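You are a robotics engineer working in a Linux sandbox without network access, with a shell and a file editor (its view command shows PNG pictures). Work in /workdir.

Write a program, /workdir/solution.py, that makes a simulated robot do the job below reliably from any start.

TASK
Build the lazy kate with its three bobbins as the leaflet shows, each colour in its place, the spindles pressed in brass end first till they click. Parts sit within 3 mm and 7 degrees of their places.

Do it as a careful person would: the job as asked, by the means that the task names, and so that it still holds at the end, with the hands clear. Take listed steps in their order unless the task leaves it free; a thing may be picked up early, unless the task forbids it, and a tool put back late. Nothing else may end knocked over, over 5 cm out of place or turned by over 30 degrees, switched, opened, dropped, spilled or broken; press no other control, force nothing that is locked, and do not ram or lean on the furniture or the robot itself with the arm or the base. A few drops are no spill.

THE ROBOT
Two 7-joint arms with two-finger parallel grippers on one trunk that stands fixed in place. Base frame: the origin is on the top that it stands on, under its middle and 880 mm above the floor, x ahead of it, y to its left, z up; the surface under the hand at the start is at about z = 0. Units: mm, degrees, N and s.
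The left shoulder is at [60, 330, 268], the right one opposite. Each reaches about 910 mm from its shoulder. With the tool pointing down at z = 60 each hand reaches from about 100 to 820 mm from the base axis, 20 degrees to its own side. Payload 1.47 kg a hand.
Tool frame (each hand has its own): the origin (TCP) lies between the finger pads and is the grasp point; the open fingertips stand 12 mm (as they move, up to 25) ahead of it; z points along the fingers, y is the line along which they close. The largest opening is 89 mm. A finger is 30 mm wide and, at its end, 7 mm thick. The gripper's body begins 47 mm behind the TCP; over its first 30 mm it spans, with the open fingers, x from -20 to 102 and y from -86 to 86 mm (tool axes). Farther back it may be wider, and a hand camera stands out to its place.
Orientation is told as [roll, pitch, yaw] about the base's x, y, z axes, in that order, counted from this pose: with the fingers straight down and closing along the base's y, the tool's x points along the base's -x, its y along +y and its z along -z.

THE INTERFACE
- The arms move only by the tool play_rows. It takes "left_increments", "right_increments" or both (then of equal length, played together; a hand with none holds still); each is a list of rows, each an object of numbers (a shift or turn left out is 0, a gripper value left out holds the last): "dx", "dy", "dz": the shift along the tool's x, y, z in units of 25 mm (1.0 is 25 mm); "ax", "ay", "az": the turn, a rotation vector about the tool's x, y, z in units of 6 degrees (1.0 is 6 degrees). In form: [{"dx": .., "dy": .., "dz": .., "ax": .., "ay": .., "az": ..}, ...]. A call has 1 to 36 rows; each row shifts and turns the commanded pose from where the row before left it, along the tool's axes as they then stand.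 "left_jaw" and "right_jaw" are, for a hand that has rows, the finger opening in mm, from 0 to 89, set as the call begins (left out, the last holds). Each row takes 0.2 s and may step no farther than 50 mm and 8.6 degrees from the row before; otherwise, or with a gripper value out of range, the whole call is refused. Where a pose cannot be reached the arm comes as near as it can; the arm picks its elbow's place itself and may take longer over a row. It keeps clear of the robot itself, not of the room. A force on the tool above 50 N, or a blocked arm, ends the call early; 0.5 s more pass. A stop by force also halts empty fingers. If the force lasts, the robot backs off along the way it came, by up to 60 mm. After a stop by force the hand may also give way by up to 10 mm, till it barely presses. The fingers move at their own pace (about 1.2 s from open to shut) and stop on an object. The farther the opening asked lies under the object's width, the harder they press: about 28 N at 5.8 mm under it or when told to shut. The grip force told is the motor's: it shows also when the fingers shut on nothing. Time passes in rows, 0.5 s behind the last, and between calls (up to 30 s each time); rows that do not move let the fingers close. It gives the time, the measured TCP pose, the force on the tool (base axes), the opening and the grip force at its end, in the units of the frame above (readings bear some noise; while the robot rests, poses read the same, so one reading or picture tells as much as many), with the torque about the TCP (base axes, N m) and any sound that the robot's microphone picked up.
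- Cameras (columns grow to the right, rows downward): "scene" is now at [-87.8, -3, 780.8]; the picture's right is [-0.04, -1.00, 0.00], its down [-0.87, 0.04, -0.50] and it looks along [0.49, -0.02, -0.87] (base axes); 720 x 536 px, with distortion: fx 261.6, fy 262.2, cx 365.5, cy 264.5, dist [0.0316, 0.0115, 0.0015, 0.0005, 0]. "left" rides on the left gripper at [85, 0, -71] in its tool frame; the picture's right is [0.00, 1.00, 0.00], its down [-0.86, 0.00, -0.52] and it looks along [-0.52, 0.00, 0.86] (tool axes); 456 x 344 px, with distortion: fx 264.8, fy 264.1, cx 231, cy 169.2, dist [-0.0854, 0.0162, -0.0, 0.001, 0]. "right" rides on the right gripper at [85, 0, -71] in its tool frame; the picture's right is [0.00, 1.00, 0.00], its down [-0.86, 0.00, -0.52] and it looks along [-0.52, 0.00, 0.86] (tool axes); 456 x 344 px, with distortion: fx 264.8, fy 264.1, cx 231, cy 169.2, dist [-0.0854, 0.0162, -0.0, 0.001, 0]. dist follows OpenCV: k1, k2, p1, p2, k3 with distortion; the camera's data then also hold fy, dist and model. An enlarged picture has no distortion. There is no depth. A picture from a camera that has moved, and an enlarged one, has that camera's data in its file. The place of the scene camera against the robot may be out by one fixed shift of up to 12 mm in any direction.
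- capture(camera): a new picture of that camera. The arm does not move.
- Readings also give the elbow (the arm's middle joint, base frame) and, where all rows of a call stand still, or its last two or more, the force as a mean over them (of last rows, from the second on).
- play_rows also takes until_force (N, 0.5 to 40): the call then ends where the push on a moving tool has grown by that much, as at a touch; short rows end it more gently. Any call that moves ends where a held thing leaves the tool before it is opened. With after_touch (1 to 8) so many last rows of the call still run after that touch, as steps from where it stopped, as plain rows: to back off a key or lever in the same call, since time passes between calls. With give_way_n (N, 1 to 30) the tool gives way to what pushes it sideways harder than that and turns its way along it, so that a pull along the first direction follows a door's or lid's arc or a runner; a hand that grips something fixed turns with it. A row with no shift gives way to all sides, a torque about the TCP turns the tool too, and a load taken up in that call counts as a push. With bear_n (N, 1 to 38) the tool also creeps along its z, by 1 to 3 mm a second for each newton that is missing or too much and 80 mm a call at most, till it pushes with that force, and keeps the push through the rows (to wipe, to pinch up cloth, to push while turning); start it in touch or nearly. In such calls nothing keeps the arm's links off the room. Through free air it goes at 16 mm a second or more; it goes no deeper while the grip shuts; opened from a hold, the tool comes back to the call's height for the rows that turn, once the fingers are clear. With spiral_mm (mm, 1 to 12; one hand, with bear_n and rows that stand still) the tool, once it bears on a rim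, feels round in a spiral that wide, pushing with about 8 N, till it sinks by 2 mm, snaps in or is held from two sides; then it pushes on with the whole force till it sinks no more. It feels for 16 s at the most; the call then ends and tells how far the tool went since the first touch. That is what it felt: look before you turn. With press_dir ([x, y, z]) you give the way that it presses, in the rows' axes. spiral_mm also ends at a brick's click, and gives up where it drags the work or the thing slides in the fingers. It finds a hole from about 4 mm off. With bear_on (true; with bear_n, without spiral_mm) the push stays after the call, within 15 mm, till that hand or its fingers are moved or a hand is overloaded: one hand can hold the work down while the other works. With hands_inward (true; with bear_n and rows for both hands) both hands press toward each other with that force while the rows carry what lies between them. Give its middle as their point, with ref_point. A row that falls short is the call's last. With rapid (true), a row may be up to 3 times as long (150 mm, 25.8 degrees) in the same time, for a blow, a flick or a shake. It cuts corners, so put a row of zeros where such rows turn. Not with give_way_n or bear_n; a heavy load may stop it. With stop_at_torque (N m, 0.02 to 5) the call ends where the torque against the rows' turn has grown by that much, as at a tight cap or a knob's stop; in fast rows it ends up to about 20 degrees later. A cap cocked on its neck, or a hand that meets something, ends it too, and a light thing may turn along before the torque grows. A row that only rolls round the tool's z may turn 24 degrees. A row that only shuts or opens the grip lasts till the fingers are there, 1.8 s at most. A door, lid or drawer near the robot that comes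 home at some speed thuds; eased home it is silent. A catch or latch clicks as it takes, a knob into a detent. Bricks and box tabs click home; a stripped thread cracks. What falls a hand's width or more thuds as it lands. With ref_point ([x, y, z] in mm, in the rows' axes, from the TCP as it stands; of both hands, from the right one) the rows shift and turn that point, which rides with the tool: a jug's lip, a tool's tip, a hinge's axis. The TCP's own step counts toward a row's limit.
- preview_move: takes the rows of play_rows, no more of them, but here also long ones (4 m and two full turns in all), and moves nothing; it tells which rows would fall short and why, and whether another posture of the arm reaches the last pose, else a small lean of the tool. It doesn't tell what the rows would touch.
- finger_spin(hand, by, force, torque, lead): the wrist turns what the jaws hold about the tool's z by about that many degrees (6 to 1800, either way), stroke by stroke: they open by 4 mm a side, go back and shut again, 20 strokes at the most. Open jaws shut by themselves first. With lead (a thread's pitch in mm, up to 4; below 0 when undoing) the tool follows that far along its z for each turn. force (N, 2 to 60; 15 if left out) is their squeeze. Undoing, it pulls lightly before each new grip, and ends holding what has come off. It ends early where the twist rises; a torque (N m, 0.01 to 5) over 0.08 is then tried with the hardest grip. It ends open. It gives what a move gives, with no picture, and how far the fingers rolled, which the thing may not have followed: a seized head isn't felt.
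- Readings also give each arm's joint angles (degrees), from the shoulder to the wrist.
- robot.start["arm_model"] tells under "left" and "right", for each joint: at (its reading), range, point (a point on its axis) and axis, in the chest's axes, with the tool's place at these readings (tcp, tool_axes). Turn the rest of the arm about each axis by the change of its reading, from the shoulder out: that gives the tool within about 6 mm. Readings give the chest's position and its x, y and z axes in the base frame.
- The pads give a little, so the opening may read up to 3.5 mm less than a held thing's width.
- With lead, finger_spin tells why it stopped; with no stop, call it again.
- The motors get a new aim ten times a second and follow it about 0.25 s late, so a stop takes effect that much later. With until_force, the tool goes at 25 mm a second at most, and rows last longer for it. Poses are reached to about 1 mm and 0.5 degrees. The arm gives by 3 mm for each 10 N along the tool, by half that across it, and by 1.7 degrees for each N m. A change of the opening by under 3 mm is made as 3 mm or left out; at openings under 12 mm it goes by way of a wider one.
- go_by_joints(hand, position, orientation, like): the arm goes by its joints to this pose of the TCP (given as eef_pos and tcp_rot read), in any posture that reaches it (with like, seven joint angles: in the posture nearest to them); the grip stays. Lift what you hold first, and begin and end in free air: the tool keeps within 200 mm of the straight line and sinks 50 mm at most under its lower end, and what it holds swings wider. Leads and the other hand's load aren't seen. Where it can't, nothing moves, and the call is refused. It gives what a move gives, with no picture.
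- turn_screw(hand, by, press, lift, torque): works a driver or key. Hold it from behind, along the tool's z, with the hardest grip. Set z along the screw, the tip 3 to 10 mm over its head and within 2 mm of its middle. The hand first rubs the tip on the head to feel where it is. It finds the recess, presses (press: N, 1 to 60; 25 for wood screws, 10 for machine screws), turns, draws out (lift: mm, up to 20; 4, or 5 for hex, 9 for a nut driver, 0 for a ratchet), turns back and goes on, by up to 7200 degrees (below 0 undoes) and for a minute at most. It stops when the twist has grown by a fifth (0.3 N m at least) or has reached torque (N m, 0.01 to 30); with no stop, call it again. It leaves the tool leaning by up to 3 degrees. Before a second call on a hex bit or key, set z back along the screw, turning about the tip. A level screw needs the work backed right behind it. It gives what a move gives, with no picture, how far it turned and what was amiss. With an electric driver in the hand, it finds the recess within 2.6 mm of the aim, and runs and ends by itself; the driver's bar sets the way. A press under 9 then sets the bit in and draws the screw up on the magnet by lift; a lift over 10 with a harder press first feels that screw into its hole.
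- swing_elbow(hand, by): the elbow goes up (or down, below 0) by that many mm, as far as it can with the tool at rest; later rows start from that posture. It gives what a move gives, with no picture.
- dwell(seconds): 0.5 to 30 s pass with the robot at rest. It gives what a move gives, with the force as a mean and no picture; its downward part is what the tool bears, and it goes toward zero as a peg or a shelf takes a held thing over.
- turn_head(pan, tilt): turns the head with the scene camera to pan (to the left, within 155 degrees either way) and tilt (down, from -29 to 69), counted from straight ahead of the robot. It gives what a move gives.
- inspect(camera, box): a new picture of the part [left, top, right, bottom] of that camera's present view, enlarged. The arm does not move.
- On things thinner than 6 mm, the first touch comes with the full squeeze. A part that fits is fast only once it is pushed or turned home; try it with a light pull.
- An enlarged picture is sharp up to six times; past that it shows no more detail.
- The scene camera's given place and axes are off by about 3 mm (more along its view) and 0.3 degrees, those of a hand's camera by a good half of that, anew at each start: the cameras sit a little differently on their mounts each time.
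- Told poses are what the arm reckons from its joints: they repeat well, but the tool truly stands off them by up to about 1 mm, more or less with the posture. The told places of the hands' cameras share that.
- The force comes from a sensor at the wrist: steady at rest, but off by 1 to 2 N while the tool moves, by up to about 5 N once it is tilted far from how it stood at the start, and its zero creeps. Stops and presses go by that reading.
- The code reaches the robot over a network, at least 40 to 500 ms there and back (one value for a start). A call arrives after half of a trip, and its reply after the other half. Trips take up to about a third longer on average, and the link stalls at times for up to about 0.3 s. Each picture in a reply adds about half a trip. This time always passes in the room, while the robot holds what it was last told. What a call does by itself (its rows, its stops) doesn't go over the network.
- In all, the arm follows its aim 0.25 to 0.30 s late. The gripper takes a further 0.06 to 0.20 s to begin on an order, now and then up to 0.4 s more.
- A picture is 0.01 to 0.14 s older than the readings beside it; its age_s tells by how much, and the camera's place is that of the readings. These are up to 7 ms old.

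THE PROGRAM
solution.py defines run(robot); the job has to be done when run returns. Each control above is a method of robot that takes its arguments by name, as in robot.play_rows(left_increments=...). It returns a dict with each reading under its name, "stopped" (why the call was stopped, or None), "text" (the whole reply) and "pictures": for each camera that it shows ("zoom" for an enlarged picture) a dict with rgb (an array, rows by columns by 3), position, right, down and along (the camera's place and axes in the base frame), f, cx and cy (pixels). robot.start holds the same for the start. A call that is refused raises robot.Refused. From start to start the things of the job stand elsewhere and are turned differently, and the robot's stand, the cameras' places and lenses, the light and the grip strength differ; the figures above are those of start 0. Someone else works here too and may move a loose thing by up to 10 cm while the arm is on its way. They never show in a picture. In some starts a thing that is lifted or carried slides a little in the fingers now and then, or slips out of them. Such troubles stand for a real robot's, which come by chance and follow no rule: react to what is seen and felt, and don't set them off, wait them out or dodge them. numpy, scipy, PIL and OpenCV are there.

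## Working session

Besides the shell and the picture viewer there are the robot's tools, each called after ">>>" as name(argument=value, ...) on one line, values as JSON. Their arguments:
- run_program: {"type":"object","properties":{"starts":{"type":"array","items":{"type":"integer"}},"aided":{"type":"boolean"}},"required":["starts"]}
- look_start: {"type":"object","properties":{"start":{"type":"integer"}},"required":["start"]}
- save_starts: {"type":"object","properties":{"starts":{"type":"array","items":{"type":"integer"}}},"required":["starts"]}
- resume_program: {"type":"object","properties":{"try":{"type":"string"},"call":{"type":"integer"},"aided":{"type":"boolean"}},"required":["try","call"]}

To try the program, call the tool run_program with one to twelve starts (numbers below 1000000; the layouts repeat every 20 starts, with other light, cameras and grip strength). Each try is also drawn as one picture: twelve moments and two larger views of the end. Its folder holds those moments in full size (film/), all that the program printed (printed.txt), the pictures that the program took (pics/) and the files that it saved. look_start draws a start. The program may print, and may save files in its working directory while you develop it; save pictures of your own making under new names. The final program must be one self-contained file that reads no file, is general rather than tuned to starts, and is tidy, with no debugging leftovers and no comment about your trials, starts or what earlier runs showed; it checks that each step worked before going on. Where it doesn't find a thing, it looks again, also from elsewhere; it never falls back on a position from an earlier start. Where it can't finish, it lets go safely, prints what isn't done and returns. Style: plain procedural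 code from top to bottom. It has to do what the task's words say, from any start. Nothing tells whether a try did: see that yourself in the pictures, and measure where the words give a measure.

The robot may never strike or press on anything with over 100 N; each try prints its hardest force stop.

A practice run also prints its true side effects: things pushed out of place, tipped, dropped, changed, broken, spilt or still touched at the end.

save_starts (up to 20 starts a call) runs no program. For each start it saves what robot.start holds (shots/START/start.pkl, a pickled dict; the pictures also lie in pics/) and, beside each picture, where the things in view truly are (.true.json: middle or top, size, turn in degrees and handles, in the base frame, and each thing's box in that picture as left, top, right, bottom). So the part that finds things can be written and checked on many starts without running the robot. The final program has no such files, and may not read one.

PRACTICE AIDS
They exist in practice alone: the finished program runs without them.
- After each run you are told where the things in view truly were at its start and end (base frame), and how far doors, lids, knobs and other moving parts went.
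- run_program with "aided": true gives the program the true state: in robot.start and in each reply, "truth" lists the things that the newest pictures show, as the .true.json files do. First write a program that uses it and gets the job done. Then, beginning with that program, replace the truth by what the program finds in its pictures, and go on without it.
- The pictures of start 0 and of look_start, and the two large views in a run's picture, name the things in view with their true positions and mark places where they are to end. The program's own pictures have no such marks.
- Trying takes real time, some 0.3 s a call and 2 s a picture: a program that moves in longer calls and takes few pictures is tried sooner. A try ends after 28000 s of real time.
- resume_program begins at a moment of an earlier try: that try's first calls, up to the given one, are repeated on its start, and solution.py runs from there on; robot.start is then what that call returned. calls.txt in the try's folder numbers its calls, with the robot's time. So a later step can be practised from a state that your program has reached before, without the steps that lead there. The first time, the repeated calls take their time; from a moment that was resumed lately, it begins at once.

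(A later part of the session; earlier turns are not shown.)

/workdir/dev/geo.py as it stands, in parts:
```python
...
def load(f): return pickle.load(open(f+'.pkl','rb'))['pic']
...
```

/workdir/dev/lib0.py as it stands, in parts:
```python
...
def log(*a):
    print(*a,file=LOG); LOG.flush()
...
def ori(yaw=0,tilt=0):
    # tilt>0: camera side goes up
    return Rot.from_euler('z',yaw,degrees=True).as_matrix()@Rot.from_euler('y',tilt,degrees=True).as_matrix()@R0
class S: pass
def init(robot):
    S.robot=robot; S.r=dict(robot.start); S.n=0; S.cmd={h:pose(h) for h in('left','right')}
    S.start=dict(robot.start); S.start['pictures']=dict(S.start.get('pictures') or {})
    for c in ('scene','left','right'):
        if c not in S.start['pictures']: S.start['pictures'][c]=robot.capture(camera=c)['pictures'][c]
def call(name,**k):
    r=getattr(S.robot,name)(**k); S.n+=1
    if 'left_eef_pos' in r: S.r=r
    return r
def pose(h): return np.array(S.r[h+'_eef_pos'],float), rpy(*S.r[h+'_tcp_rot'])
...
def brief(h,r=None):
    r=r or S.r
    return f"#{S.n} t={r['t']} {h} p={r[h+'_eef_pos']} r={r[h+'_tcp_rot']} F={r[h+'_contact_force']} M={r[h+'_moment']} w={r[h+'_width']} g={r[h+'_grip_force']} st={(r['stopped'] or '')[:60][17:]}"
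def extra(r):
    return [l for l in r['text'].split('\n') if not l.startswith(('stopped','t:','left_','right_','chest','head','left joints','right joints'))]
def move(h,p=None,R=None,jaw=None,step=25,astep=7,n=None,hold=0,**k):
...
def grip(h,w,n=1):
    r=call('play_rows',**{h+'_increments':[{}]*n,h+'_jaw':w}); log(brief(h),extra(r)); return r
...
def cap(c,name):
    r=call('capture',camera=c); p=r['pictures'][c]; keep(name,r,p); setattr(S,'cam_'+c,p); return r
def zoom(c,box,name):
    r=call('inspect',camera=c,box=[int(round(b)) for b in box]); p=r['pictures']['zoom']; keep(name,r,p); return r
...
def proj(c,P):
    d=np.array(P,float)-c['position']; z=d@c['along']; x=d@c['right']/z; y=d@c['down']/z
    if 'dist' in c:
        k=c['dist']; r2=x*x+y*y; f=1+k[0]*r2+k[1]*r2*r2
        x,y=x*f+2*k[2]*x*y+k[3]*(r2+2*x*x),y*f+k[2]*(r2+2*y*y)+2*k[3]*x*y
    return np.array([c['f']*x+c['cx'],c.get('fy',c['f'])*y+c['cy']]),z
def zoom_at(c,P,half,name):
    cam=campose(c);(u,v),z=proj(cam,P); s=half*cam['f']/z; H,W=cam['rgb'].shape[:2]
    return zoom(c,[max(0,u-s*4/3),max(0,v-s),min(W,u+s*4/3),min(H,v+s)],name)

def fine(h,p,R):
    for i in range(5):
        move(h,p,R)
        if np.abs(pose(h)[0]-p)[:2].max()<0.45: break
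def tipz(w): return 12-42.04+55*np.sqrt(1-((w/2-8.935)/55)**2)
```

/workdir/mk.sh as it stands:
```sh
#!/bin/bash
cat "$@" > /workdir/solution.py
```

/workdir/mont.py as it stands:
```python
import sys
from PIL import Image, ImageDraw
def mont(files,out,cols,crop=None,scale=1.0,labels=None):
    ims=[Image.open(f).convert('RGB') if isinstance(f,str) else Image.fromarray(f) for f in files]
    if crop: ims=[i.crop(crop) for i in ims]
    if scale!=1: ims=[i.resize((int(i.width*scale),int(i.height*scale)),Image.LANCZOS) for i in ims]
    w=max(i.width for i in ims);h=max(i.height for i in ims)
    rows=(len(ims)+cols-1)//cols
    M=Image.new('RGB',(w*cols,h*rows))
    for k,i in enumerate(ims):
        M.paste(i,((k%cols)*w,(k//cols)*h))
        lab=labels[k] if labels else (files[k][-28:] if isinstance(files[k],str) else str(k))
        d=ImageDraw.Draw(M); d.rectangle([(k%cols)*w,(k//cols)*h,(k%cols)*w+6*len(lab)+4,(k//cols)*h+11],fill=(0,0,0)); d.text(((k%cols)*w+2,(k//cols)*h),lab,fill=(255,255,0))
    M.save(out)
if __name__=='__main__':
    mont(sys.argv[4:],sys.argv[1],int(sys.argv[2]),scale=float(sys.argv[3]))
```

View /workdir/m1.png

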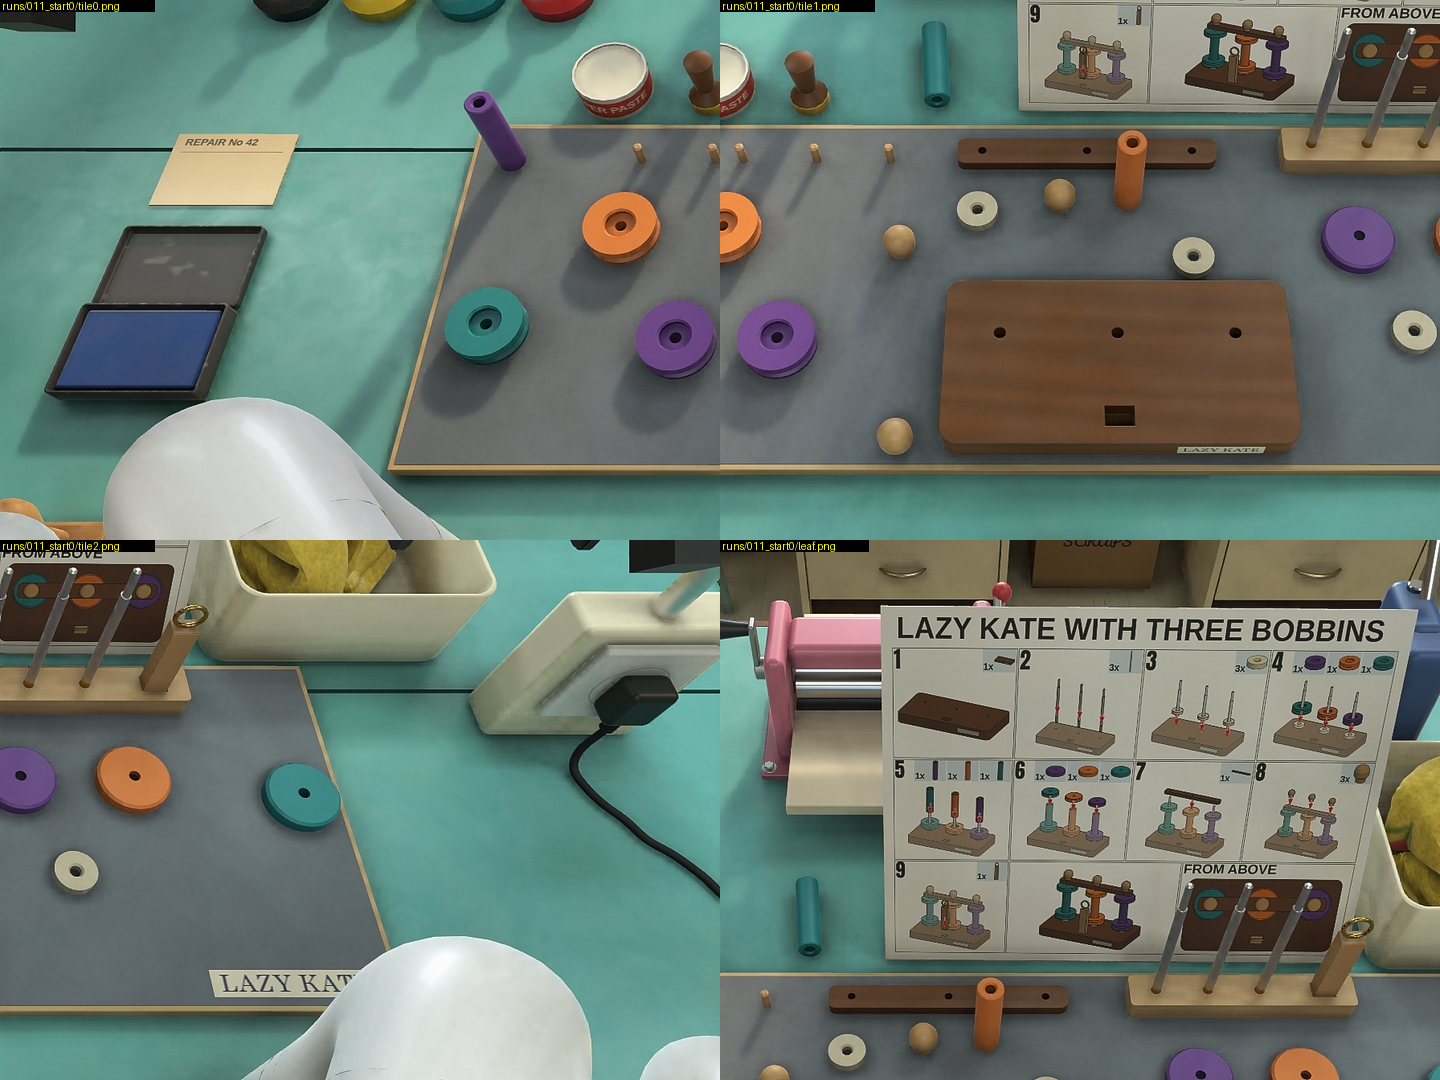

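```bash
cd /workdir; ls runs/011_start26/pics; cat runs/011_start26/pics/*zoom*.json | head -c 1500; echo; cat runs/011_start26/calls.txt | cut -c1-200; python - <<'E'
import pickle
d=pickle.load(open('shots/0/start.pkl','rb'))
print(d.keys()); print(d['text'][:1500]); print(d['arm_model']['left'])
print({k:(v if k!='rgb' else v.shape) for k,v in d['pictures']['left'].items()})
E
grep -n "heard\|snap" runs/008_start0/log.txt | head -5
```

```text
000_left.json
000_left.png
000_right.json
000_right.png
000_scene.json
000_scene.png
005_scene.json
005_scene.png
006_zoom.json
006_zoom.png
007_zoom.json
007_zoom.png
008_zoom.json
008_zoom.png
009_zoom.json
009_zoom.png
{"position": [-84.8, 0.2, 783.8], "right": [0.0025, -1.0, 0.0], "down": [-0.8481, -0.0021, -0.5298], "along": [0.5298, 0.0013, -0.8481], "f": 1138.4, "cx": 957.6, "cy": 203.4, "age_s": 0.034}{"position": [-84.8, 0.2, 783.8], "right": [0.0025, -1.0, 0.0], "down": [-0.8481, -0.0021, -0.5298], "along": [0.5298, 0.0013, -0.8481], "f": 1136.2, "cx": 341.7, "cy": 203.3, "age_s": 0.045}{"position": [-84.8, 0.2, 783.8], "right": [0.0025, -1.0, 0.0], "down": [-0.8481, -0.0021, -0.5298], "along": [0.5298, 0.0013, -0.8481], "f": 1139.5, "cx": -272.8, "cy": 203.4, "age_s": 0.042}{"position": [-84.8, 0.2, 783.8], "right": [0.0025, -1.0, 0.0], "down": [-0.8481, -0.0021, -0.5298], "along": [0.5298, 0.0013, -0.8481], "f": 1058.0, "cx": 205.1, "cy": 506.2, "age_s": 0.016}
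1 1.4 s go_by_joints
2 3.8 s go_by_joints
3 5.2 s turn_head
4 5.6 s capture
5 6.3 s inspect
6 7.0 s inspect
7 7.8 s inspect
8 8.5 s inspect
dict_keys(['stopped', 'text', 't', 'left_eef_pos', 'left_tcp_rot', 'left_contact_force', 'left_moment', 'left_width', 'left_grip_force', 'left_joint angles', 'left_elbow', 'right_eef_pos', 'right_tcp_rot', 'right_contact_force', 'right_moment', 'right_width', 'right_grip_force', 'right_joint angles', 'right_elbow', 'chest position', 'chest axes', 'head pan, tilt', 'pictures', 'arm_model'])
t: 0.0
left_eef_pos: [370.7, 126.1, 332.7]
left_tcp_rot: [0.0, 0.0, 0.0]
left_contact_force: [0.0, 0.0, 0.0]
left_moment: [0.0, 0.0, 0.0]
left_width: 88.8
left_grip_force: 0.3
left_joint angles: [61.0, -22.8, -22.4, 120.3, -8.6, 81.1, -138.4]
left_elbow: [43.9, 400.1, 556.9]
right_eef_pos: [423.6, -186.7, 299.7]
right_tcp_rot: [0.0, 0.0, 0.0]
right_contact_force: [0.0, 0.0, 0.0]
right_moment: [0.0, 0.0, 0.0]
right_width: 88.8
right_grip_force: 0.1
right_joint angles: [81.3, -28.5, -48.5, 121.8, -21.4, 78.8, -139.3]
right_elbow: [82.0, -443.9, 542.1]
chest position: [-0.1, 0.2, 268.1]
chest axes: [[1.0, 0.0004, 0.0], [-0.0004, 1.0, 0.0], [0.0, 0.0, 1.0]]
head pan, tilt: [-2.4, 60.3]
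{'at': [61.04, -22.84, -22.39, 120.29, -8.63, 81.08, -138.41], 'range': [[-175.0, 175.0], [-116.0, 118.0], [-175.0, 175.0], [-3.0, 181.0], [-175.0, 175.0], [-95.0, 178.0], [-175.0, 175.0]], 'point': [[60.0, 330.0, 0.0], [60.0, 330.0, 0.0], [4.9, 429.5, 270.1], [44.1, 400.0, 288.9], [313.7, 176.2, 311.6], [313.7, 176.2, 311.6], [370.6, 125.8, 214.6]], 'axis': [[0.0, 0.0, -1.0], [0.875, 0.4842, 0.0], [0.1879, -0.3396, -0.9216], [0.639, 0.7548, -0.1478], [-0.7388, 0.6558, 0.1549], [0.6639, 0.7478, 0.0004], [-0.0004, -0.0002, 1.0]], 'slides': [False, False, False, False, False, False, False], 'tcp': [370.6, 125.8, 64.8], 'tool_axes': [[-1.0, 0.0001, -0.0004], [0.0001, 1.0, 0.0002], [0.0004, 0.0002, -1.0]]}
{'position': array([285.5, 126.5, 403.3]), 'right': array([-4.e-04,  1.e+00,  9.e-04]), 'down': array([ 8.557e-01, -1.000e-04,  5.175e-01]), 'along': array([ 0.5175,  0.001 , -0.8557]), 'f': 264.8, 'cx': 231.0, 'cy': 169.2, 'fy': 264.1, 'dist': array([-0.0854,  0.0162, -0.    ,  0.001 ,  0.    ]), 'model': 'radial', 'age_s': 0.112, 'rgb': (344, 456, 3)}
16:#15 t=31.1 right p=[265.4, 52.4, 141.3] r=[0.0, 0.2, -90.0] F=[-3.1, -2.0, 14.7] M=[0.0, 0.09, 0.0] w=8.0 g=27.9 st= err [0.1 2.4 7.3] ['heard: snap']
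33:#31 t=62.4 right p=[265.6, -32.6, 141.3] r=[-0.1, 0.0, -89.9] F=[-4.5, -0.5, 15.5] M=[-0.01, 0.15, -0.01] w=8.0 g=27.9 st= err [0.3 2.4 7.3] ['heard: snap']
46:#43 t=89.6 right p=[266.2, -119.2, 140.4] r=[-0.3, 0.3, -90.3] F=[-6.6, 0.1, 15.3] M=[0.0, 0.06, 0.0] w=8.0 g=27.8 st= err [0.9 0.8 6.4] ['heard: snap']
```

```bash
cd /workdir; python mont.py m2.png 4 0.8 runs/005_start0/{knob,pad,pulley,core_lying,post,mortise,sp_bot,sp_top}.png runs/010_start0/{knob0_heldz,disc0_heldz,core2_heldz,bar_held,post1,post2,ly1,ly2}.png
```

```text
(no output)
```

View /workdir/m2.png

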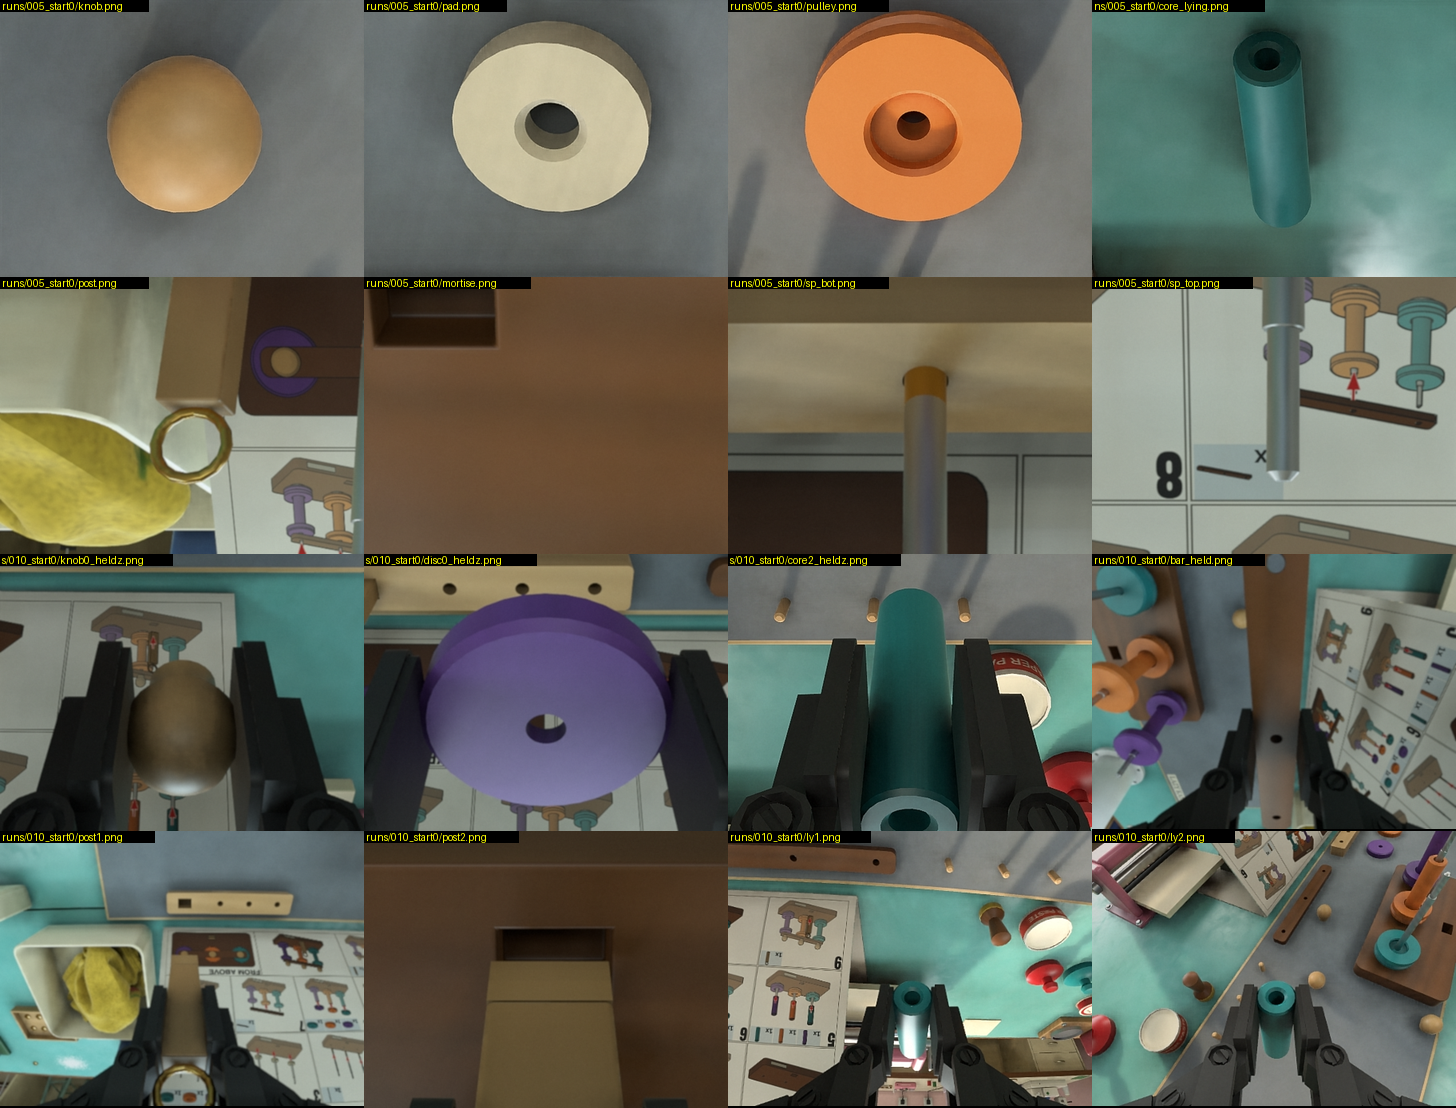

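```bash
cd /workdir; cat > dev/e7.py <<'E'
PARK={'left':([330,400,340],[47,-44,-37,128,-25,90,-161]),'right':([330,-400,340],[55,-45,-50,128,-33,90,-161])}
SIZE={'felt brake pad':(31,8,38),'bobbin pulley':(56,16,46),'bobbin core':(21.5,80,57),'bobbin end disc':(56,11,132),'top bar':(24,10,150),'spindle knob':(24,27,160)}
def park(h):
    try: call('go_by_joints',hand=h,position=PARK[h][0],orientation=[0,0,0],like=PARK[h][1])
    except S.robot.Refused as e: log('refused',e)
    S.cmd[h]=pose(h)
def survey(tag):
    r=cap('scene',tag+'full'); c=S.cam_scene; T=[]
    P=np.array([proj(c,[x,y,0])[0] for x in(140,620) for y in(-640,620)])
    u0,u1=P[:,0].min(),P[:,0].max(); v0,v1=P[:,1].min(),P[:,1].max(); w=(u1-u0)/3
    for i in range(3):
        for t in zoom('scene',[u0+i*w-8,v0,u0+(i+1)*w+8,v1],f'{tag}tile{i}')['truth']+r['truth']:
            if not any(t['centre']==o['centre'] for o in T): T.append(t)
    pickle.dump(T,open(tag+'truth.pkl','wb'))
    return T
def inhand(h,r,name):
    p,R=pose(h)
    c=[t for t in r['truth'] if t['name']==name]
    if not c: return 'unlisted',S.r[h+'_width']
    t=min(c,key=lambda t:np.linalg.norm(t['centre']-p))
    return np.round(R.T@(t['centre']-p),1).tolist(),t['tilt'],S.r[h+'_width'],t['centre']
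def bestyaw(h,t,T,yb):
    w=SIZE[t['name']][0]+14; p=np.array(t['centre']); best=None
    for yaw in (range(-170,21,10) if h=='right' else range(-20,171,10)):
        R=ori(yaw); pts=[(x,s*y,z) for x in(-15,0,15) for s in(-1,1) for y,z in((w/2,0),(w/2+7,0),(w/2+15,10),(w/2+25,40),(w/2+45,60))]+[(x,y,68) for x in(-20,30,70,100) for y in(-30,0,30)]
        z0=14 if 'core' not in t['name'] else 64; m=30
        for x,y,z in pts:
            q=p+R@[x,y,0]
            for o in T:
                if o is t or o['foot_top_z'][1]+3<z0+z: continue
                d=q[:2]-o['centre'][:2]
                if o['name']=='top bar':
                    a=np.radians(o['yaw']);u=np.array([np.cos(a),np.sin(a)]);d=d-u*np.clip(d@u,-93,93);r=12
                else: r=o['size'][0]/2
                m=min(m,np.linalg.norm(d)-r)
            if z0+z<41: m=min(m,max(abs(q[0]-245)-60,abs(q[1]-yb)-125))
            for k in(-1,0,1): m=min(m,np.hypot(q[0]-265,q[1]-yb-85*k)-30)
            if q[0]>500+0.45*(z0+z): m=min(m,0)
        sc=m-abs(yaw-(-55 if h=='right' else 55))*.02
        if best is None or sc>best[0]: best=(sc,yaw)
    return best[1]
def run(robot):
    init(robot)
    park('left');park('right')
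    call('turn_head',pan=0,tilt=58)
    T=survey('a_')
    post=[t for t in T if 'post' in t['name']][0]; off=post['centre'][1]+340; yb=-34.6+off
    log('names',sorted(set(t['name'] for t in T)),off)
    zoom_at('scene',[560,-170+off,130],230,'leaf')
    for h,s in(('left',1),('right',-1)):
        for i,yaw in enumerate((0,80,160)):
            move(h,[255,yb,170],ori(yaw*s),jaw=89,step=45,astep=8.4); cap(h,f'cal_{h}{i}')
        move(h,[255,yb,250],ori(90*s),step=45,astep=8.4)
        if h=='left': park(h)
    h='right';R=ori(-90)
    for i,(ys,y) in enumerate([(-195+off,yb+85),(-240+off,yb),(-285+off,yb-85)]):
        log('# spindle',i)
        move(h,[435,ys,215],R,jaw=26,step=45); cap(h,f'sp{i}_hover')
        fine(h,[435,ys,200],R)
        move(h,[435,ys,129],R,step=15,until_force=6)
        grip(h,0)
        move(h,[435,ys,305],R)
        if S.r[h+'_width']<4: log('LOST after lift'); cap(h,f'sp{i}_lost'); zoom_at('scene',[400,ys,30],200,f'sp{i}_lostz'); continue
        move(h,[265,y,305],R)
        fine(h,[265.5+(2.5 if i==1 else 0),y,156],R)
        r=cap(h,f'sp{i}_held'); zoom_at(h,[265.5,y,45],22,f'sp{i}_heldz')
        log('INHAND',[(t['name'],t['centre'],t['tilt']) for t in r['truth'] if 'spindle' in t['name'] and 'knob' not in t['name']],S.r[h+'_width'])
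        if S.r[h+'_width']<4: log('LOST'); move(h,[265,y,260],R); continue
        r=move(h,[265.5+(2.5 if i==1 else 0),y,140],R,step=3,until_force=5)
        if r['stopped'] and pose(h)[0][2]>147:
            zoom_at(h,[265.5,y,45],22,f'sp{i}_rim')
            r=call('play_rows',right_increments=[{}]*3,bear_n=26,spiral_mm=5); log('SPIRAL',brief(h),extra(r)); S.cmd[h]=pose(h)
        else:
            r=move(h,pose(h)[0]*[1,1,0]+[0,0,122],R,step=2,until_force=30,keep=True)
        grip(h,26)
        move(h,[265,y,260],R)
    cur='right'
    for name in SIZE:
        w,ht,seat=SIZE[name]
        todo=sorted([t for t in T if t['name']==name and t['tilt']<5],key=lambda t:t['centre'][1]*(1 if cur=='right' else -1))
        for k,t in enumerate(todo):
            tag=name.split()[-1]+str(k); log('# job',tag,t['centre'])
            h='left' if t['centre'][1]>20 and name!='top bar' else 'right'
            if h!=cur: park(cur); cur=h
            for att in range(2):
                p=np.array(t['centre']); yaw=bestyaw(h,t,T,yb) if name!='top bar' else (t['yaw']%180)-180
                R=ori(yaw); z=t['foot_top_z'][0]+(1.5 if 'core' not in name else 52)+tipz(w)
                move(h,[p[0],p[1],250],R,jaw=w+14,step=45,astep=8.4)
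                move(h,[p[0],p[1],z+100],R)
                r=cap(h,f'{tag}_hover{att}')
                c=[o for o in r['truth'] if o['name']==name]
                o=min(c,key=lambda o:np.linalg.norm(o['centre']-p)) if c else t
                if np.linalg.norm(o['centre']-p)<2: break
                log('MOVED',t['centre'],o); t.update(o); move(h,[p[0],p[1],250],R)
            r=move(h,[p[0],p[1],z],R,step=20,until_force=6)
            if pose(h)[0][2]>z+4: log('BLOCKED'); cap(h,tag+'_blocked'); move(h,[p[0],p[1],250],R); continue
            grip(h,w-8); below=z-t['foot_top_z'][0]; T.remove(t)
            move(h,[p[0],p[1],215+below],R)
            y=yb+(85*(k-1) if name!='top bar' else 0); R2=ori(-90 if name=='top bar' else -55 if h=='right' else 55)
            if S.r[h+'_width']>w-6:
                move(h,[265.5,y,215+below],R2); fine(h,[265.5,y,190+below],R2)
            r=cap(h,tag+'_held'); ih=inhand(h,r,name); log('INHAND',ih,'expect',round(below-ht/2,1))
            if S.r[h+'_width']<w-6: log('LOST'); park(h); survey(tag+'lost_'); continue
            r=move(h,[265.5,y,max(133,seat+below-3)],R2,step=8,until_force=7)
            log('bottom at',pose(h)[0][2]-below,'seat',seat)
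            grip(h,w+10)
            move(h,[265.5,y,260],R2)
            if k==2: cap(h,tag+'_after')
    park(cur)
    survey('z_')
E
./mk.sh dev/lib0.py dev/e7.py
```

```text
(no output)
```

>>> run_program(starts=[41,42], aided=true)

```text
start 41: the program crashed; ended at 8 s after 7 calls; force stops 0; side effects: none; picture: runs/013_start41/film.png
truly, at the start (base frame, mm): felt brake pad middle [365.0, 65.0, 16.0], turned -90.0 degrees; bobbin pulley middle [355.0, 243.0, 20.0], turned -90.0 degrees; bobbin core middle [417.0, 226.0, 52.0], turned 31.0 degrees; bobbin end disc middle [341.0, -454.0, 18.0], turned 85.0 degrees; spindle knob middle [274.0, 281.0, 26.0], turned -138.0 degrees; felt brake pad middle [285.0, 173.0, 16.0], turned 110.0 degrees; bobbin pulley middle [404.0, 363.0, 20.0], turned -17.0 degrees; bobbin core middle [193.0, 145.0, 52.0], turned 153.0 degrees; bobbin end disc middle [381.0, -304.0, 18.0], turned 77.0 degrees; spindle knob middle [204.0, -238.0, 26.0], turned 31.0 degrees; felt brake pad middle [346.0, -52.0, 16.0], turned -70.0 degrees; bobbin pulley middle [355.0, 155.0, 20.0], turned -90.0 degrees; bobbin core middle [353.0, 22.0, 52.0], turned -81.0 degrees; bobbin end disc middle [355.0, -225.0, 18.0], turned -90.0 degrees; spindle knob middle [245.0, -392.0, 26.0], turned -18.0 degrees; top bar middle [435.0, -15.0, 17.0], turned -90.0 degrees
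truly, at the end (base frame, mm): felt brake pad middle [365.0, 65.0, 16.0], turned -90.0 degrees; bobbin pulley middle [355.0, 243.0, 20.0], turned -90.0 degrees; bobbin core middle [417.0, 226.0, 52.0], turned 31.0 degrees; bobbin end disc middle [341.0, -454.0, 18.0], turned 85.0 degrees; spindle knob middle [274.0, 281.0, 26.0], turned -138.0 degrees; felt brake pad middle [285.0, 173.0, 16.0], turned 110.0 degrees; bobbin pulley middle [404.0, 363.0, 20.0], turned -17.0 degrees; bobbin core middle [193.0, 145.0, 52.0], turned 153.0 degrees; bobbin end disc middle [381.0, -304.0, 18.0], turned 77.0 degrees; spindle knob middle [204.0, -238.0, 26.0], turned 31.0 degrees; felt brake pad middle [346.0, -52.0, 16.0], turned -70.0 degrees; bobbin pulley middle [355.0, 155.0, 20.0], turned -90.0 degrees; bobbin core middle [353.0, 22.0, 52.0], turned -81.0 degrees; bobbin end disc middle [355.0, -225.0, 18.0], turned -90.0 degrees; spindle knob middle [245.0, -392.0, 26.0], turned -18.0 degrees; top bar middle [435.0, -15.0, 17.0], turned -90.0 degrees
Traceback (most recent call last):
  File "solution.py", line 125, in run
    post=[t for t in T if 'post' in t['name']][0]; off=post['centre'][1]+340; yb=-34.6+off
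         ~~~~~~~~~~~~~~~~~~~~~~~~~~~~~~~~~~~~~^^^
IndexError: list index out of range

start 42: the program crashed; ended at 6 s after 7 calls; force stops 0; side effects: none; picture: runs/013_start42/film.png
truly, at the start (base frame, mm): felt brake pad middle [210.0, 124.0, 16.0], turned -97.0 degrees; bobbin pulley middle [310.0, 246.0, 20.0], turned -89.0 degrees; bobbin core middle [431.0, 338.0, 52.0], turned 171.0 degrees; bobbin end disc middle [371.0, -419.0, 18.0], turned -136.0 degrees; spindle knob middle [360.0, 390.0, 26.0], turned -140.0 degrees; felt brake pad middle [363.0, -76.0, 16.0], turned -88.0 degrees; bobbin pulley middle [298.0, 363.0, 20.0], turned -174.0 degrees; bobbin core middle [381.0, 268.0, 52.0], turned -75.0 degrees; bobbin end disc middle [384.0, -295.0, 18.0], turned -93.0 degrees; spindle knob middle [420.0, 122.0, 26.0], turned 74.0 degrees; felt brake pad middle [337.0, -208.0, 16.0], turned 50.0 degrees; bobbin pulley middle [334.0, 149.0, 20.0], turned 162.0 degrees; bobbin core middle [234.0, 173.0, 52.0], turned -46.0 degrees; bobbin end disc middle [282.0, -347.0, 18.0], turned -96.0 degrees; spindle knob middle [199.0, -237.0, 26.0], turned 56.0 degrees; top bar middle [435.0, -15.0, 17.0], turned -90.0 degrees
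truly, at the end (base frame, mm): felt brake pad middle [210.0, 124.0, 16.0], turned -97.0 degrees; bobbin pulley middle [310.0, 246.0, 20.0], turned -89.0 degrees; bobbin core middle [431.0, 338.0, 52.0], turned 171.0 degrees; bobbin end disc middle [371.0, -419.0, 18.0], turned -136.0 degrees; spindle knob middle [360.0, 390.0, 26.0], turned -140.0 degrees; felt brake pad middle [363.0, -76.0, 16.0], turned -88.0 degrees; bobbin pulley middle [298.0, 363.0, 20.0], turned -174.0 degrees; bobbin core middle [381.0, 268.0, 52.0], turned -75.0 degrees; bobbin end disc middle [384.0, -295.0, 18.0], turned -93.0 degrees; spindle knob middle [420.0, 122.0, 26.0], turned 74.0 degrees; felt brake pad middle [337.0, -208.0, 16.0], turned 50.0 degrees; bobbin pulley middle [334.0, 149.0, 20.0], turned 162.0 degrees; bobbin core middle [234.0, 173.0, 52.0], turned -46.0 degrees; bobbin end disc middle [282.0, -347.0, 18.0], turned -96.0 degrees; spindle knob middle [199.0, -237.0, 26.0], turned 56.0 degrees; top bar middle [435.0, -15.0, 17.0], turned -90.0 degrees
Traceback (most recent call last):
  File "solution.py", line 125, in run
    post=[t for t in T if 'post' in t['name']][0]; off=post['centre'][1]+340; yb=-34.6+off
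         ~~~~~~~~~~~~~~~~~~~~~~~~~~~~~~~~~~~~~^^^
IndexError: list index out of range
```

```bash
cd /workdir; python - <<'E'
s=open('dev/e7.py').read()
s=s.replace("""    post=[t for t in T if 'post' in t['name']][0]; off=post['centre'][1]+340; yb=-34.6+off
""","""    c=pickle.load(open('a_tile1.pkl','rb'))['pic']; off=offset(c); yb=-34.6+off
""")
s=s.replace("def run(robot):","""def offset(c):
    best=[]
    for off in range(-150,151,50):
        px=[proj(c,[x,-34.6+off+y,38])[0] for x in(225,240,285) for y in range(-115,116,10)]
        v=np.array([c['rgb'][int(np.clip(b,0,539)),int(np.clip(a,0,719))]*(0<=a<720) for a,b in px],float)
        best.append((np.mean((v[:,0]>1.25*v[:,1])&(v[:,1]>v[:,2])),off))
    return max(best)[1]
def run(robot):""")
open('dev/e7.py','w').write(s)
E
./mk.sh dev/lib0.py dev/e7.py; cd /tmp && python - <<'E'
import sys,pickle
sys.path.insert(0,'/workdir')
import solution as s
for f in ['011_start0/tile1','011_start26/tile1','011_start27/tile1','013_start41/a_tile1']:
    d=pickle.load(open('/workdir/runs/'+f+'.pkl','rb')); print(s.offset(d['pic']),[t['name'] for t in d['truth']])
E
```

```text
0 ['felt brake pad', 'bobbin pulley', 'bobbin core', 'bobbin end disc', 'spindle knob', 'felt brake pad', 'bobbin pulley', 'bobbin core', 'bobbin end disc', 'spindle knob', 'felt brake pad', 'bobbin pulley', 'bobbin core', 'bobbin end disc', 'spindle knob', 'top bar']
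100 ['felt brake pad', 'bobbin pulley', 'bobbin core', 'bobbin end disc', 'spindle knob', 'felt brake pad', 'bobbin pulley', 'bobbin core', 'bobbin end disc', 'spindle knob', 'felt brake pad', 'bobbin pulley', 'bobbin core', 'bobbin end disc', 'spindle knob', 'top bar']
-100 ['felt brake pad', 'bobbin pulley', 'bobbin core', 'bobbin end disc', 'spindle knob', 'felt brake pad', 'bobbin pulley', 'bobbin core', 'bobbin end disc', 'spindle knob', 'felt brake pad', 'bobbin pulley', 'bobbin core', 'bobbin end disc', 'spindle knob', 'top bar']
0 ['felt brake pad', 'bobbin pulley', 'bobbin core', 'bobbin end disc', 'spindle knob', 'felt brake pad', 'bobbin pulley', 'bobbin core', 'bobbin end disc', 'spindle knob', 'felt brake pad', 'bobbin pulley', 'bobbin core', 'bobbin end disc', 'spindle knob', 'top bar']
```

>>> run_program(starts=[41,42,43,44], aided=true)

```text
start 41: the program ran to its end; ended at 602 s after 306 calls; force stops 0; side effects: none; picture: runs/014_start41/film.png
truly, at the start (base frame, mm): felt brake pad middle [365.0, 65.0, 16.0], turned -90.0 degrees; bobbin pulley middle [355.0, 243.0, 20.0], turned -90.0 degrees; bobbin core middle [417.0, 226.0, 52.0], turned 31.0 degrees; bobbin end disc middle [341.0, -454.0, 18.0], turned 85.0 degrees; spindle knob middle [274.0, 281.0, 26.0], turned -138.0 degrees; felt brake pad middle [285.0, 173.0, 16.0], turned 110.0 degrees; bobbin pulley middle [404.0, 363.0, 20.0], turned -17.0 degrees; bobbin core middle [193.0, 145.0, 52.0], turned 153.0 degrees; bobbin end disc middle [381.0, -304.0, 18.0], turned 77.0 degrees; spindle knob middle [204.0, -238.0, 26.0], turned 31.0 degrees; felt brake pad middle [346.0, -52.0, 16.0], turned -70.0 degrees; bobbin pulley middle [355.0, 155.0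, 20.0], turned -90.0 degrees; bobbin core middle [353.0, 22.0, 52.0], turned -81.0 degrees; bobbin end disc middle [355.0, -225.0, 18.0], turned -90.0 degrees; spindle knob middle [245.0, -392.0, 26.0], turned -18.0 degrees; top bar middle [435.0, -15.0, 17.0], turned -90.0 degrees
truly, at the end (base frame, mm): bobbin pulley middle [266.0, -34.0, 54.0], turned -65.0 degrees; bobbin core middle [265.0, -120.0, 97.0], turned 36.0 degrees; bobbin end disc middle [266.0, 51.0, 137.0], turned 90.0 degrees; spindle knob middle [266.0, 50.0, 175.0], turned -135.0 degrees; bobbin pulley middle [266.0, -120.0, 54.0], turned -4.0 degrees; bobbin core middle [266.0, -34.0, 97.0], turned 138.0 degrees; bobbin end disc middle [381.0, -304.0, 18.0], turned 77.0 degrees; spindle knob middle [266.0, -34.0, 175.0], turned 36.0 degrees; bobbin pulley middle [266.0, 51.0, 54.0], turned -35.0 degrees; bobbin core middle [266.0, 51.0, 97.0], turned 164.0 degrees; bobbin end disc middle [266.0, -119.0, 137.0], turned -55.0 degrees; spindle knob middle [265.0, -119.0, 175.0], turned -14.0 degrees; top bar middle [266.0, -35.0, 156.0], turned -90.0 degrees; yarn guide post middle [435.0, -340.0, 74.0], turned -90.0 degrees; bag sealer plug middle [393.0, -670.0, 85.0], turned -90.0 degrees; paste pot middle [510.0, 300.0, 15.0], turned -90.0 degrees

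start 42: the program ran to its end; ended at 537 s after 283 calls; force stops 0; side effects: none; picture: runs/014_start42/film.png
truly, at the start (base frame, mm): felt brake pad middle [210.0, 124.0, 16.0], turned -97.0 degrees; bobbin pulley middle [310.0, 246.0, 20.0], turned -89.0 degrees; bobbin core middle [431.0, 338.0, 52.0], turned 171.0 degrees; bobbin end disc middle [371.0, -419.0, 18.0], turned -136.0 degrees; spindle knob middle [360.0, 390.0, 26.0], turned -140.0 degrees; felt brake pad middle [363.0, -76.0, 16.0], turned -88.0 degrees; bobbin pulley middle [298.0, 363.0, 20.0], turned -174.0 degrees; bobbin core middle [381.0, 268.0, 52.0], turned -75.0 degrees; bobbin end disc middle [384.0, -295.0, 18.0], turned -93.0 degrees; spindle knob middle [420.0, 122.0, 26.0], turned 74.0 degrees; felt brake pad middle [337.0, -208.0, 16.0], turned 50.0 degrees; bobbin pulley middle [334.0, 149.0, 20.0], turned 162.0 degrees; bobbin core middle [234.0, 173.0, 52.0], turned -46.0 degrees; bobbin end disc middle [282.0, -347.0, 18.0], turned -96.0 degrees; spindle knob middle [199.0, -237.0, 26.0], turned 56.0 degrees; top bar middle [435.0, -15.0, 17.0], turned -90.0 degrees
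truly, at the end (base frame, mm): felt brake pad middle [265.0, 51.0, 42.0], turned -112.0 degrees; bobbin pulley middle [266.0, -34.0, 54.0], turned -13.0 degrees; bobbin core middle [266.0, -119.0, 97.0], turned 176.0 degrees; bobbin end disc middle [265.0, 51.0, 126.0], turned -130.0 degrees; spindle knob middle [266.0, 50.0, 175.0], turned -137.0 degrees; bobbin pulley middle [266.0, -119.0, 54.0], turned -171.0 degrees; bobbin core middle [266.0, -34.0, 97.0], turned -70.0 degrees; bobbin end disc middle [384.0, -295.0, 18.0], turned -93.0 degrees; spindle knob middle [265.0, -34.0, 174.0], turned 96.0 degrees; bobbin pulley middle [388.0, 148.0, 20.0], turned 36.0 degrees; bobbin core middle [265.0, 51.0, 86.0], turned -42.0 degrees; bobbin end disc middle [265.0, -34.0, 137.0], turned -90.0 degrees; spindle knob middle [199.0, -237.0, 26.0], turned 56.0 degrees; top bar middle [266.0, -34.0, 156.0], turned -90.0 degrees; yarn guide post middle [435.0, -340.0, 74.0], turned -90.0 degrees; steel spindle middle [266.0, -119.0, 100.0], turned -91.0 degrees

start 43: the program ran to its end; ended at 482 s after 278 calls; force stops 0; side effects: none; picture: runs/014_start43/film.png
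truly, at the start (base frame, mm): felt brake pad middle [272.0, 329.0, 16.0], turned 105.0 degrees; bobbin pulley middle [271.0, 232.0, 20.0], turned -155.0 degrees; bobbin core middle [222.0, 105.0, 52.0], turned 154.0 degrees; bobbin end disc middle [350.0, -554.0, 6.0], turned 106.0 degrees; spindle knob middle [375.0, 45.0, 26.0], turned -58.0 degrees; felt brake pad middle [375.0, -13.0, 16.0], turned 51.0 degrees; bobbin pulley middle [364.0, 347.0, 20.0], turned 0.0 degrees; bobbin core middle [527.0, 24.0, 10.0], turned 85.0 degrees; bobbin end disc middle [399.0, -446.0, 18.0], turned 1.0 degrees; spindle knob middle [350.0, -271.0, 26.0], turned -77.0 degrees; felt brake pad middle [344.0, -129.0, 16.0], turned 13.0 degrees; bobbin pulley middle [365.0, 188.0, 20.0], turned -138.0 degrees; bobbin core middle [433.0, 71.0, 52.0], turned -163.0 degrees; bobbin end disc middle [215.0, -288.0, 18.0], turned 144.0 degrees; spindle knob middle [292.0, -327.0, 26.0], turned 69.0 degrees; top bar middle [435.0, -65.0, 17.0], turned -90.0 degrees
truly, at the end (base frame, mm): felt brake pad middle [268.0, -29.0, 42.0], turned -91.0 degrees; bobbin pulley middle [345.0, 284.0, 20.0], turned -154.0 degrees; bobbin core middle [389.0, -129.0, 22.0], turned -91.0 degrees; bobbin end disc middle [350.0, -554.0, 6.0], turned 106.0 degrees; spindle knob middle [208.0, 69.0, 23.0], turned 20.0 degrees; felt brake pad middle [265.0, -84.0, 42.0], turned 71.0 degrees; bobbin pulley middle [338.0, -182.0, 20.0], turned 137.0 degrees; bobbin core middle [527.0, 24.0, 10.0], turned 85.0 degrees; bobbin end disc middle [399.0, -446.0, 18.0], turned 1.0 degrees; spindle knob middle [266.0, -84.0, 172.0], turned -33.0 degrees; felt brake pad middle [319.0, -222.0, 16.0], turned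 -144.0 degrees; bobbin pulley middle [253.0, -55.0, 54.0], turned 104.0 degrees; bobbin core middle [265.0, -84.0, 102.0], turned -156.0 degrees; bobbin end disc middle [215.0, -288.0, 18.0], turned 144.0 degrees; spindle knob middle [281.0, -192.0, 52.0], turned -11.0 degrees; top bar middle [301.0, -94.0, 43.0], turned -86.0 degrees

start 44: the program ran to its end; ended at 514 s after 266 calls; force stops 1, the hardest at 50 N; side effects: none; picture: runs/014_start44/film.png
truly, at the start (base frame, mm): felt brake pad middle [357.0, 72.0, 16.0], turned 77.0 degrees; bobbin pulley middle [298.0, 398.0, 20.0], turned -56.0 degrees; bobbin core middle [282.0, 118.0, 52.0], turned 20.0 degrees; bobbin end disc middle [310.0, -460.0, 18.0], turned 131.0 degrees; spindle knob middle [295.0, 264.0, 26.0], turned 3.0 degrees; felt brake pad middle [337.0, 286.0, 16.0], turned 0.0 degrees; bobbin pulley middle [274.0, 194.0, 20.0], turned -169.0 degrees; bobbin core middle [334.0, -136.0, 52.0], turned 12.0 degrees; bobbin end disc middle [310.0, -321.0, 18.0], turned -5.0 degrees; spindle knob middle [395.0, -166.0, 26.0], turned -25.0 degrees; felt brake pad middle [229.0, -195.0, 16.0], turned 18.0 degrees; bobbin pulley middle [374.0, 162.0, 20.0], turned -78.0 degrees; bobbin core middle [439.0, 325.0, 52.0], turned 47.0 degrees; bobbin end disc middle [355.0, -225.0, 18.0], turned -90.0 degrees; spindle knob middle [188.0, -242.0, 26.0], turned -96.0 degrees; top bar middle [435.0, -15.0, 17.0], turned -90.0 degrees
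truly, at the end (base frame, mm): felt brake pad middle [357.0, 72.0, 16.0], turned 77.0 degrees; bobbin pulley middle [266.0, -118.0, 54.0], turned -34.0 degrees; bobbin core middle [330.0, 159.0, 22.0], turned 157.0 degrees; bobbin end disc middle [266.0, -118.0, 137.0], turned 136.0 degrees; spindle knob middle [408.0, 137.0, 23.0], turned 96.0 degrees; felt brake pad middle [269.0, 49.0, 46.0], turned 14.0 degrees; bobbin pulley middle [276.0, -67.0, 59.0], turned -180.0 degrees; bobbin core middle [349.0, 44.0, 23.0], turned 54.0 degrees; bobbin end disc middle [263.0, -33.0, 60.0], turned -3.0 degrees; spindle knob middle [395.0, -166.0, 26.0], turned -25.0 degrees; bobbin pulley middle [374.0, 162.0, 20.0], turned -78.0 degrees; bobbin core middle [266.0, -119.0, 97.0], turned 69.0 degrees; bobbin end disc middle [311.0, 65.0, 44.0], turned -58.0 degrees; spindle knob middle [188.0, -242.0, 26.0], turned -96.0 degrees; top bar middle [254.0, -56.0, 117.0], turned -79.0 degrees; yarn guide post middle [435.0, -340.0, 74.0], turned -90.0 degrees
```

```bash
cd /workdir; cat > dev/slog.py <<'E'
import sys,re
for d in sys.argv[1:]:
    print('==',d)
    out=''
    for l in open(d+'/log.txt'):
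        l=l.strip()
        if l.startswith('# '): out+='\n'+l[2:24]
        elif l.startswith(('LOST','MOVED','BLOCKED','refused')): out+=' '+l[:150]
        elif l.startswith('INHAND'): out+=' '+re.sub(r'np.float64|steel spindle','',l[7:])[:70]
        elif l.startswith('SPIRAL'): out+=' SPIRAL '+l[l.index('p='):][:25]+l[l.rindex("['"):][:200] if "['" in l else l
        elif l.startswith('bottom'): out+=' b%.1f'%(float(l.split()[2])-float(l.split()[4]))
        elif "['" in l and not l.startswith('names'): out+=' '+l[:4]+l[l.index("['"):][:70]
        elif 'st=' in l and re.search(r'st=(.*?) (err|\[)',l).group(1): out+=' {'+l[:4]+re.search(r'st=(.*?) (err|\[)',l).group(1)[:25]+'}'
    print(out)
E
python dev/slog.py runs/014_start41 runs/014_start42 | cut -c1-330
```

```text
== runs/014_start41

spindle 0 [] 8.1
spindle 1 [] 8.1 {#56 (right hand): the force o} SPIRAL p=[265.4, -30.2, 132.2] r['the right tool went since the first touch: [-2.5, 3.0, -18.5]']
spindle 2 [] 8.1 #73 ['heard: snap']
job pad0 [346.0, -52.0 ([-0.3, 0.4, 21.7], 1, 28.5, [266.0, -120.0, 195.0]) expect 22.1 {#85 (right hand): the force o} b101.2
job pad1 [365.0, 65.0, ([-0.2, 0.3, 22.4], 1, 28.5, [266.0, -34.0, 194.0]) expect 22.1 b68.7
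job pad2 [285.0, 173.0 ([-1.1, -0.1, 23.3], 0, 27.9, [266.0, 51.0, 193.0]) expect 22.1 b68.8
job pulley0 [404.0, 36 ([-1.8, 1.1, 15.1], 0, 55.5, [265.0, -118.0, 198.0]) expect 15.0 b64.4
job pulley1 [355.0, 24 ([-0.1, -0.4, 15.2], 0, 56.1, [265.0, -35.0, 198.0]) expect 15.0 b64.0
job pulley2 [355.0, 15 ([0.5, -0.4, 19.9], 1, 56.1, [265.0, 50.0, 193.0]) expect 15.0 b64.0
job core0 [417.0, 226. ([0.3, 0.2, 37.9], 0, 21.9, [265.0, -120.0, 229.0]) expect 36.9 b0.6
job core1 [193.0, 145. ([-0.9, -0.4, 36.9], 0, 21.6, [266.0, -34.0, 229.0]) expect 36.9 b0.1
job core2 [353.0, 22.0 ([0.1, 0.1, 36.7], 0, 21.3, [265.0, 50.0, 230.0]) expect 36.9 {#200 (left hand): the force o} b-0.1
job disc0 [355.0, -225 ([-0.4, 0.4, 18.1], 0, 56.1, [266.0, -120.0, 195.0]) expect 17.5 {#214(right hand): the force o} b0.4
job disc1 [381.0, -304 {#220(right hand): the force o} BLOCKED
job disc2 [341.0, -454 ([0.6, 0.2, 17.8], 0, 55.5, [265.0, 51.0, 195.0]) expect 17.5 b-0.1
job bar0 [435.0, -15.0 ([0.3, 0.2, 21.0], 1, 24.0, [265.0, -34.0, 195.0]) expect 21.4 {#253(right hand): the force o} b1.6
job knob0 [245.0, -392 ([0.1, -0.6, 13.1], 1, 23.7, [265.0, -120.0, 204.0]) expect 12.9 {#265(right hand): the force o} b0.6
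job knob1 [204.0, -238 ([0.1, 0.2, 12.1], 0, 23.7, [266.0, -34.0, 204.0]) expect 12.9 {#281(right hand): the force o} b1.0
job knob2 [274.0, 281. ([-0.4, -0.1, 13.1], 1, 23.7, [266.0, 51.0, 203.0]) expect 12.9 {#298(left hand): the force on} b1.6
== runs/014_start42

spindle 0 [] 8.0
spindle 1 [] 8.0 {#59 (right hand): the force o} SPIRAL p=[264.8, -32.3, 131.0] r['the right tool went since the first touch: [-3.9, 1.0, -19.9]', 'heard: snap']
spindle 2 [] 8.0 #76 ['heard: snap']
job pad0 [337.0, -208. ([-0.2, 0.1, 21.7], 1, 28.0, [266.0, -120.0, 195.0]) expect 22.1 b69.4
job pad1 [363.0, -76.0 ([-0.6, 0.2, 21.2], 0, 27.6, [266.0, -35.0, 195.0]) expect 22.1 {#101(right hand): the force o} b109.2
job pad2 [210.0, 124.0 ([-1.1, 0.0, 21.7], 0, 28.0, [266.0, 51.0, 195.0]) expect 22.1 b68.8
job pulley0 [298.0, 36 ([0.2, -0.5, 15.6], 0, 54.0, [266.0, -120.0, 197.0]) expect 15.0 b63.5
job pulley1 [310.0, 24 ([1.0, 0.3, 15.8], 1, 55.2, [265.0, -35.0, 198.0]) expect 15.0 b64.1
job pulley2 [334.0, 14 ([0.6, -0.2, 15.1], 0, 55.6, [265.0, 50.0, 198.0]) expect 15.0 {#154(left hand): the force on} b133.2 #155['heard: thud']
job core0 [431.0, 338. ([-0.1, 0.5, 38.0], 1, 22.0, [265.0, -119.0, 229.0]) expect 36.9 b0.6
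job core1 [381.0, 268. ([-1.2, -0.1, 37.3], 0, 22.0, [266.0, -34.0, 230.0]) expect 36.9 {#179 (left hand): the force o} b0.2
job core2 [234.0, 173. ([0.2, -0.6, 36.0], 0, 22.0, [266.0, 50.0, 231.0]) expect 36.9 b-1.1
job disc0 [384.0, -295 {#199(right hand): the force o} BLOCKED
job disc1 [282.0, -347 ([1.0, 0.1, 17.4], 1, 55.6, [265.0, -34.0, 196.0]) expect 17.5 b-0.1
job disc2 [371.0, -419 ([0.0, 0.6, 16.7], 0, 54.0, [266.0, 51.0, 196.0]) expect 17.5 b-2.9
job bar0 [435.0, -15.0 ([0.7, 0.5, 21.2], 0, 24.0, [266.0, -34.0, 195.0]) expect 21.4 {#238(right hand): the force o} b1.0
job knob0 [199.0, -237 #244['right hand out of reach, approached as far as the arm can: row 6 (ro BLOCKED
job knob1 [420.0, 122. MOVED [420.0, 122.0, 26.0] {'name': 'spindle knob', 'centre': [465.0, 141.0, 26.0], 'size': [24.0, 24.0, 27.0], 'yaw': 91.0, 'tilt': 0, 'foot_top_z':  ([0.1, -0.6, 11.5], 0, 23.6, [266.0, -35.0, 205.0]) expect 12.9 {#262(left hand): the force on} b-0.5
job knob2 [360.0, 390. ([-0.1, 0.3, 13.3], 1, 23.2, [265.0, 51.0, 204.0]) expect 12.9 {#275(left hand): the force on} b1.4
```

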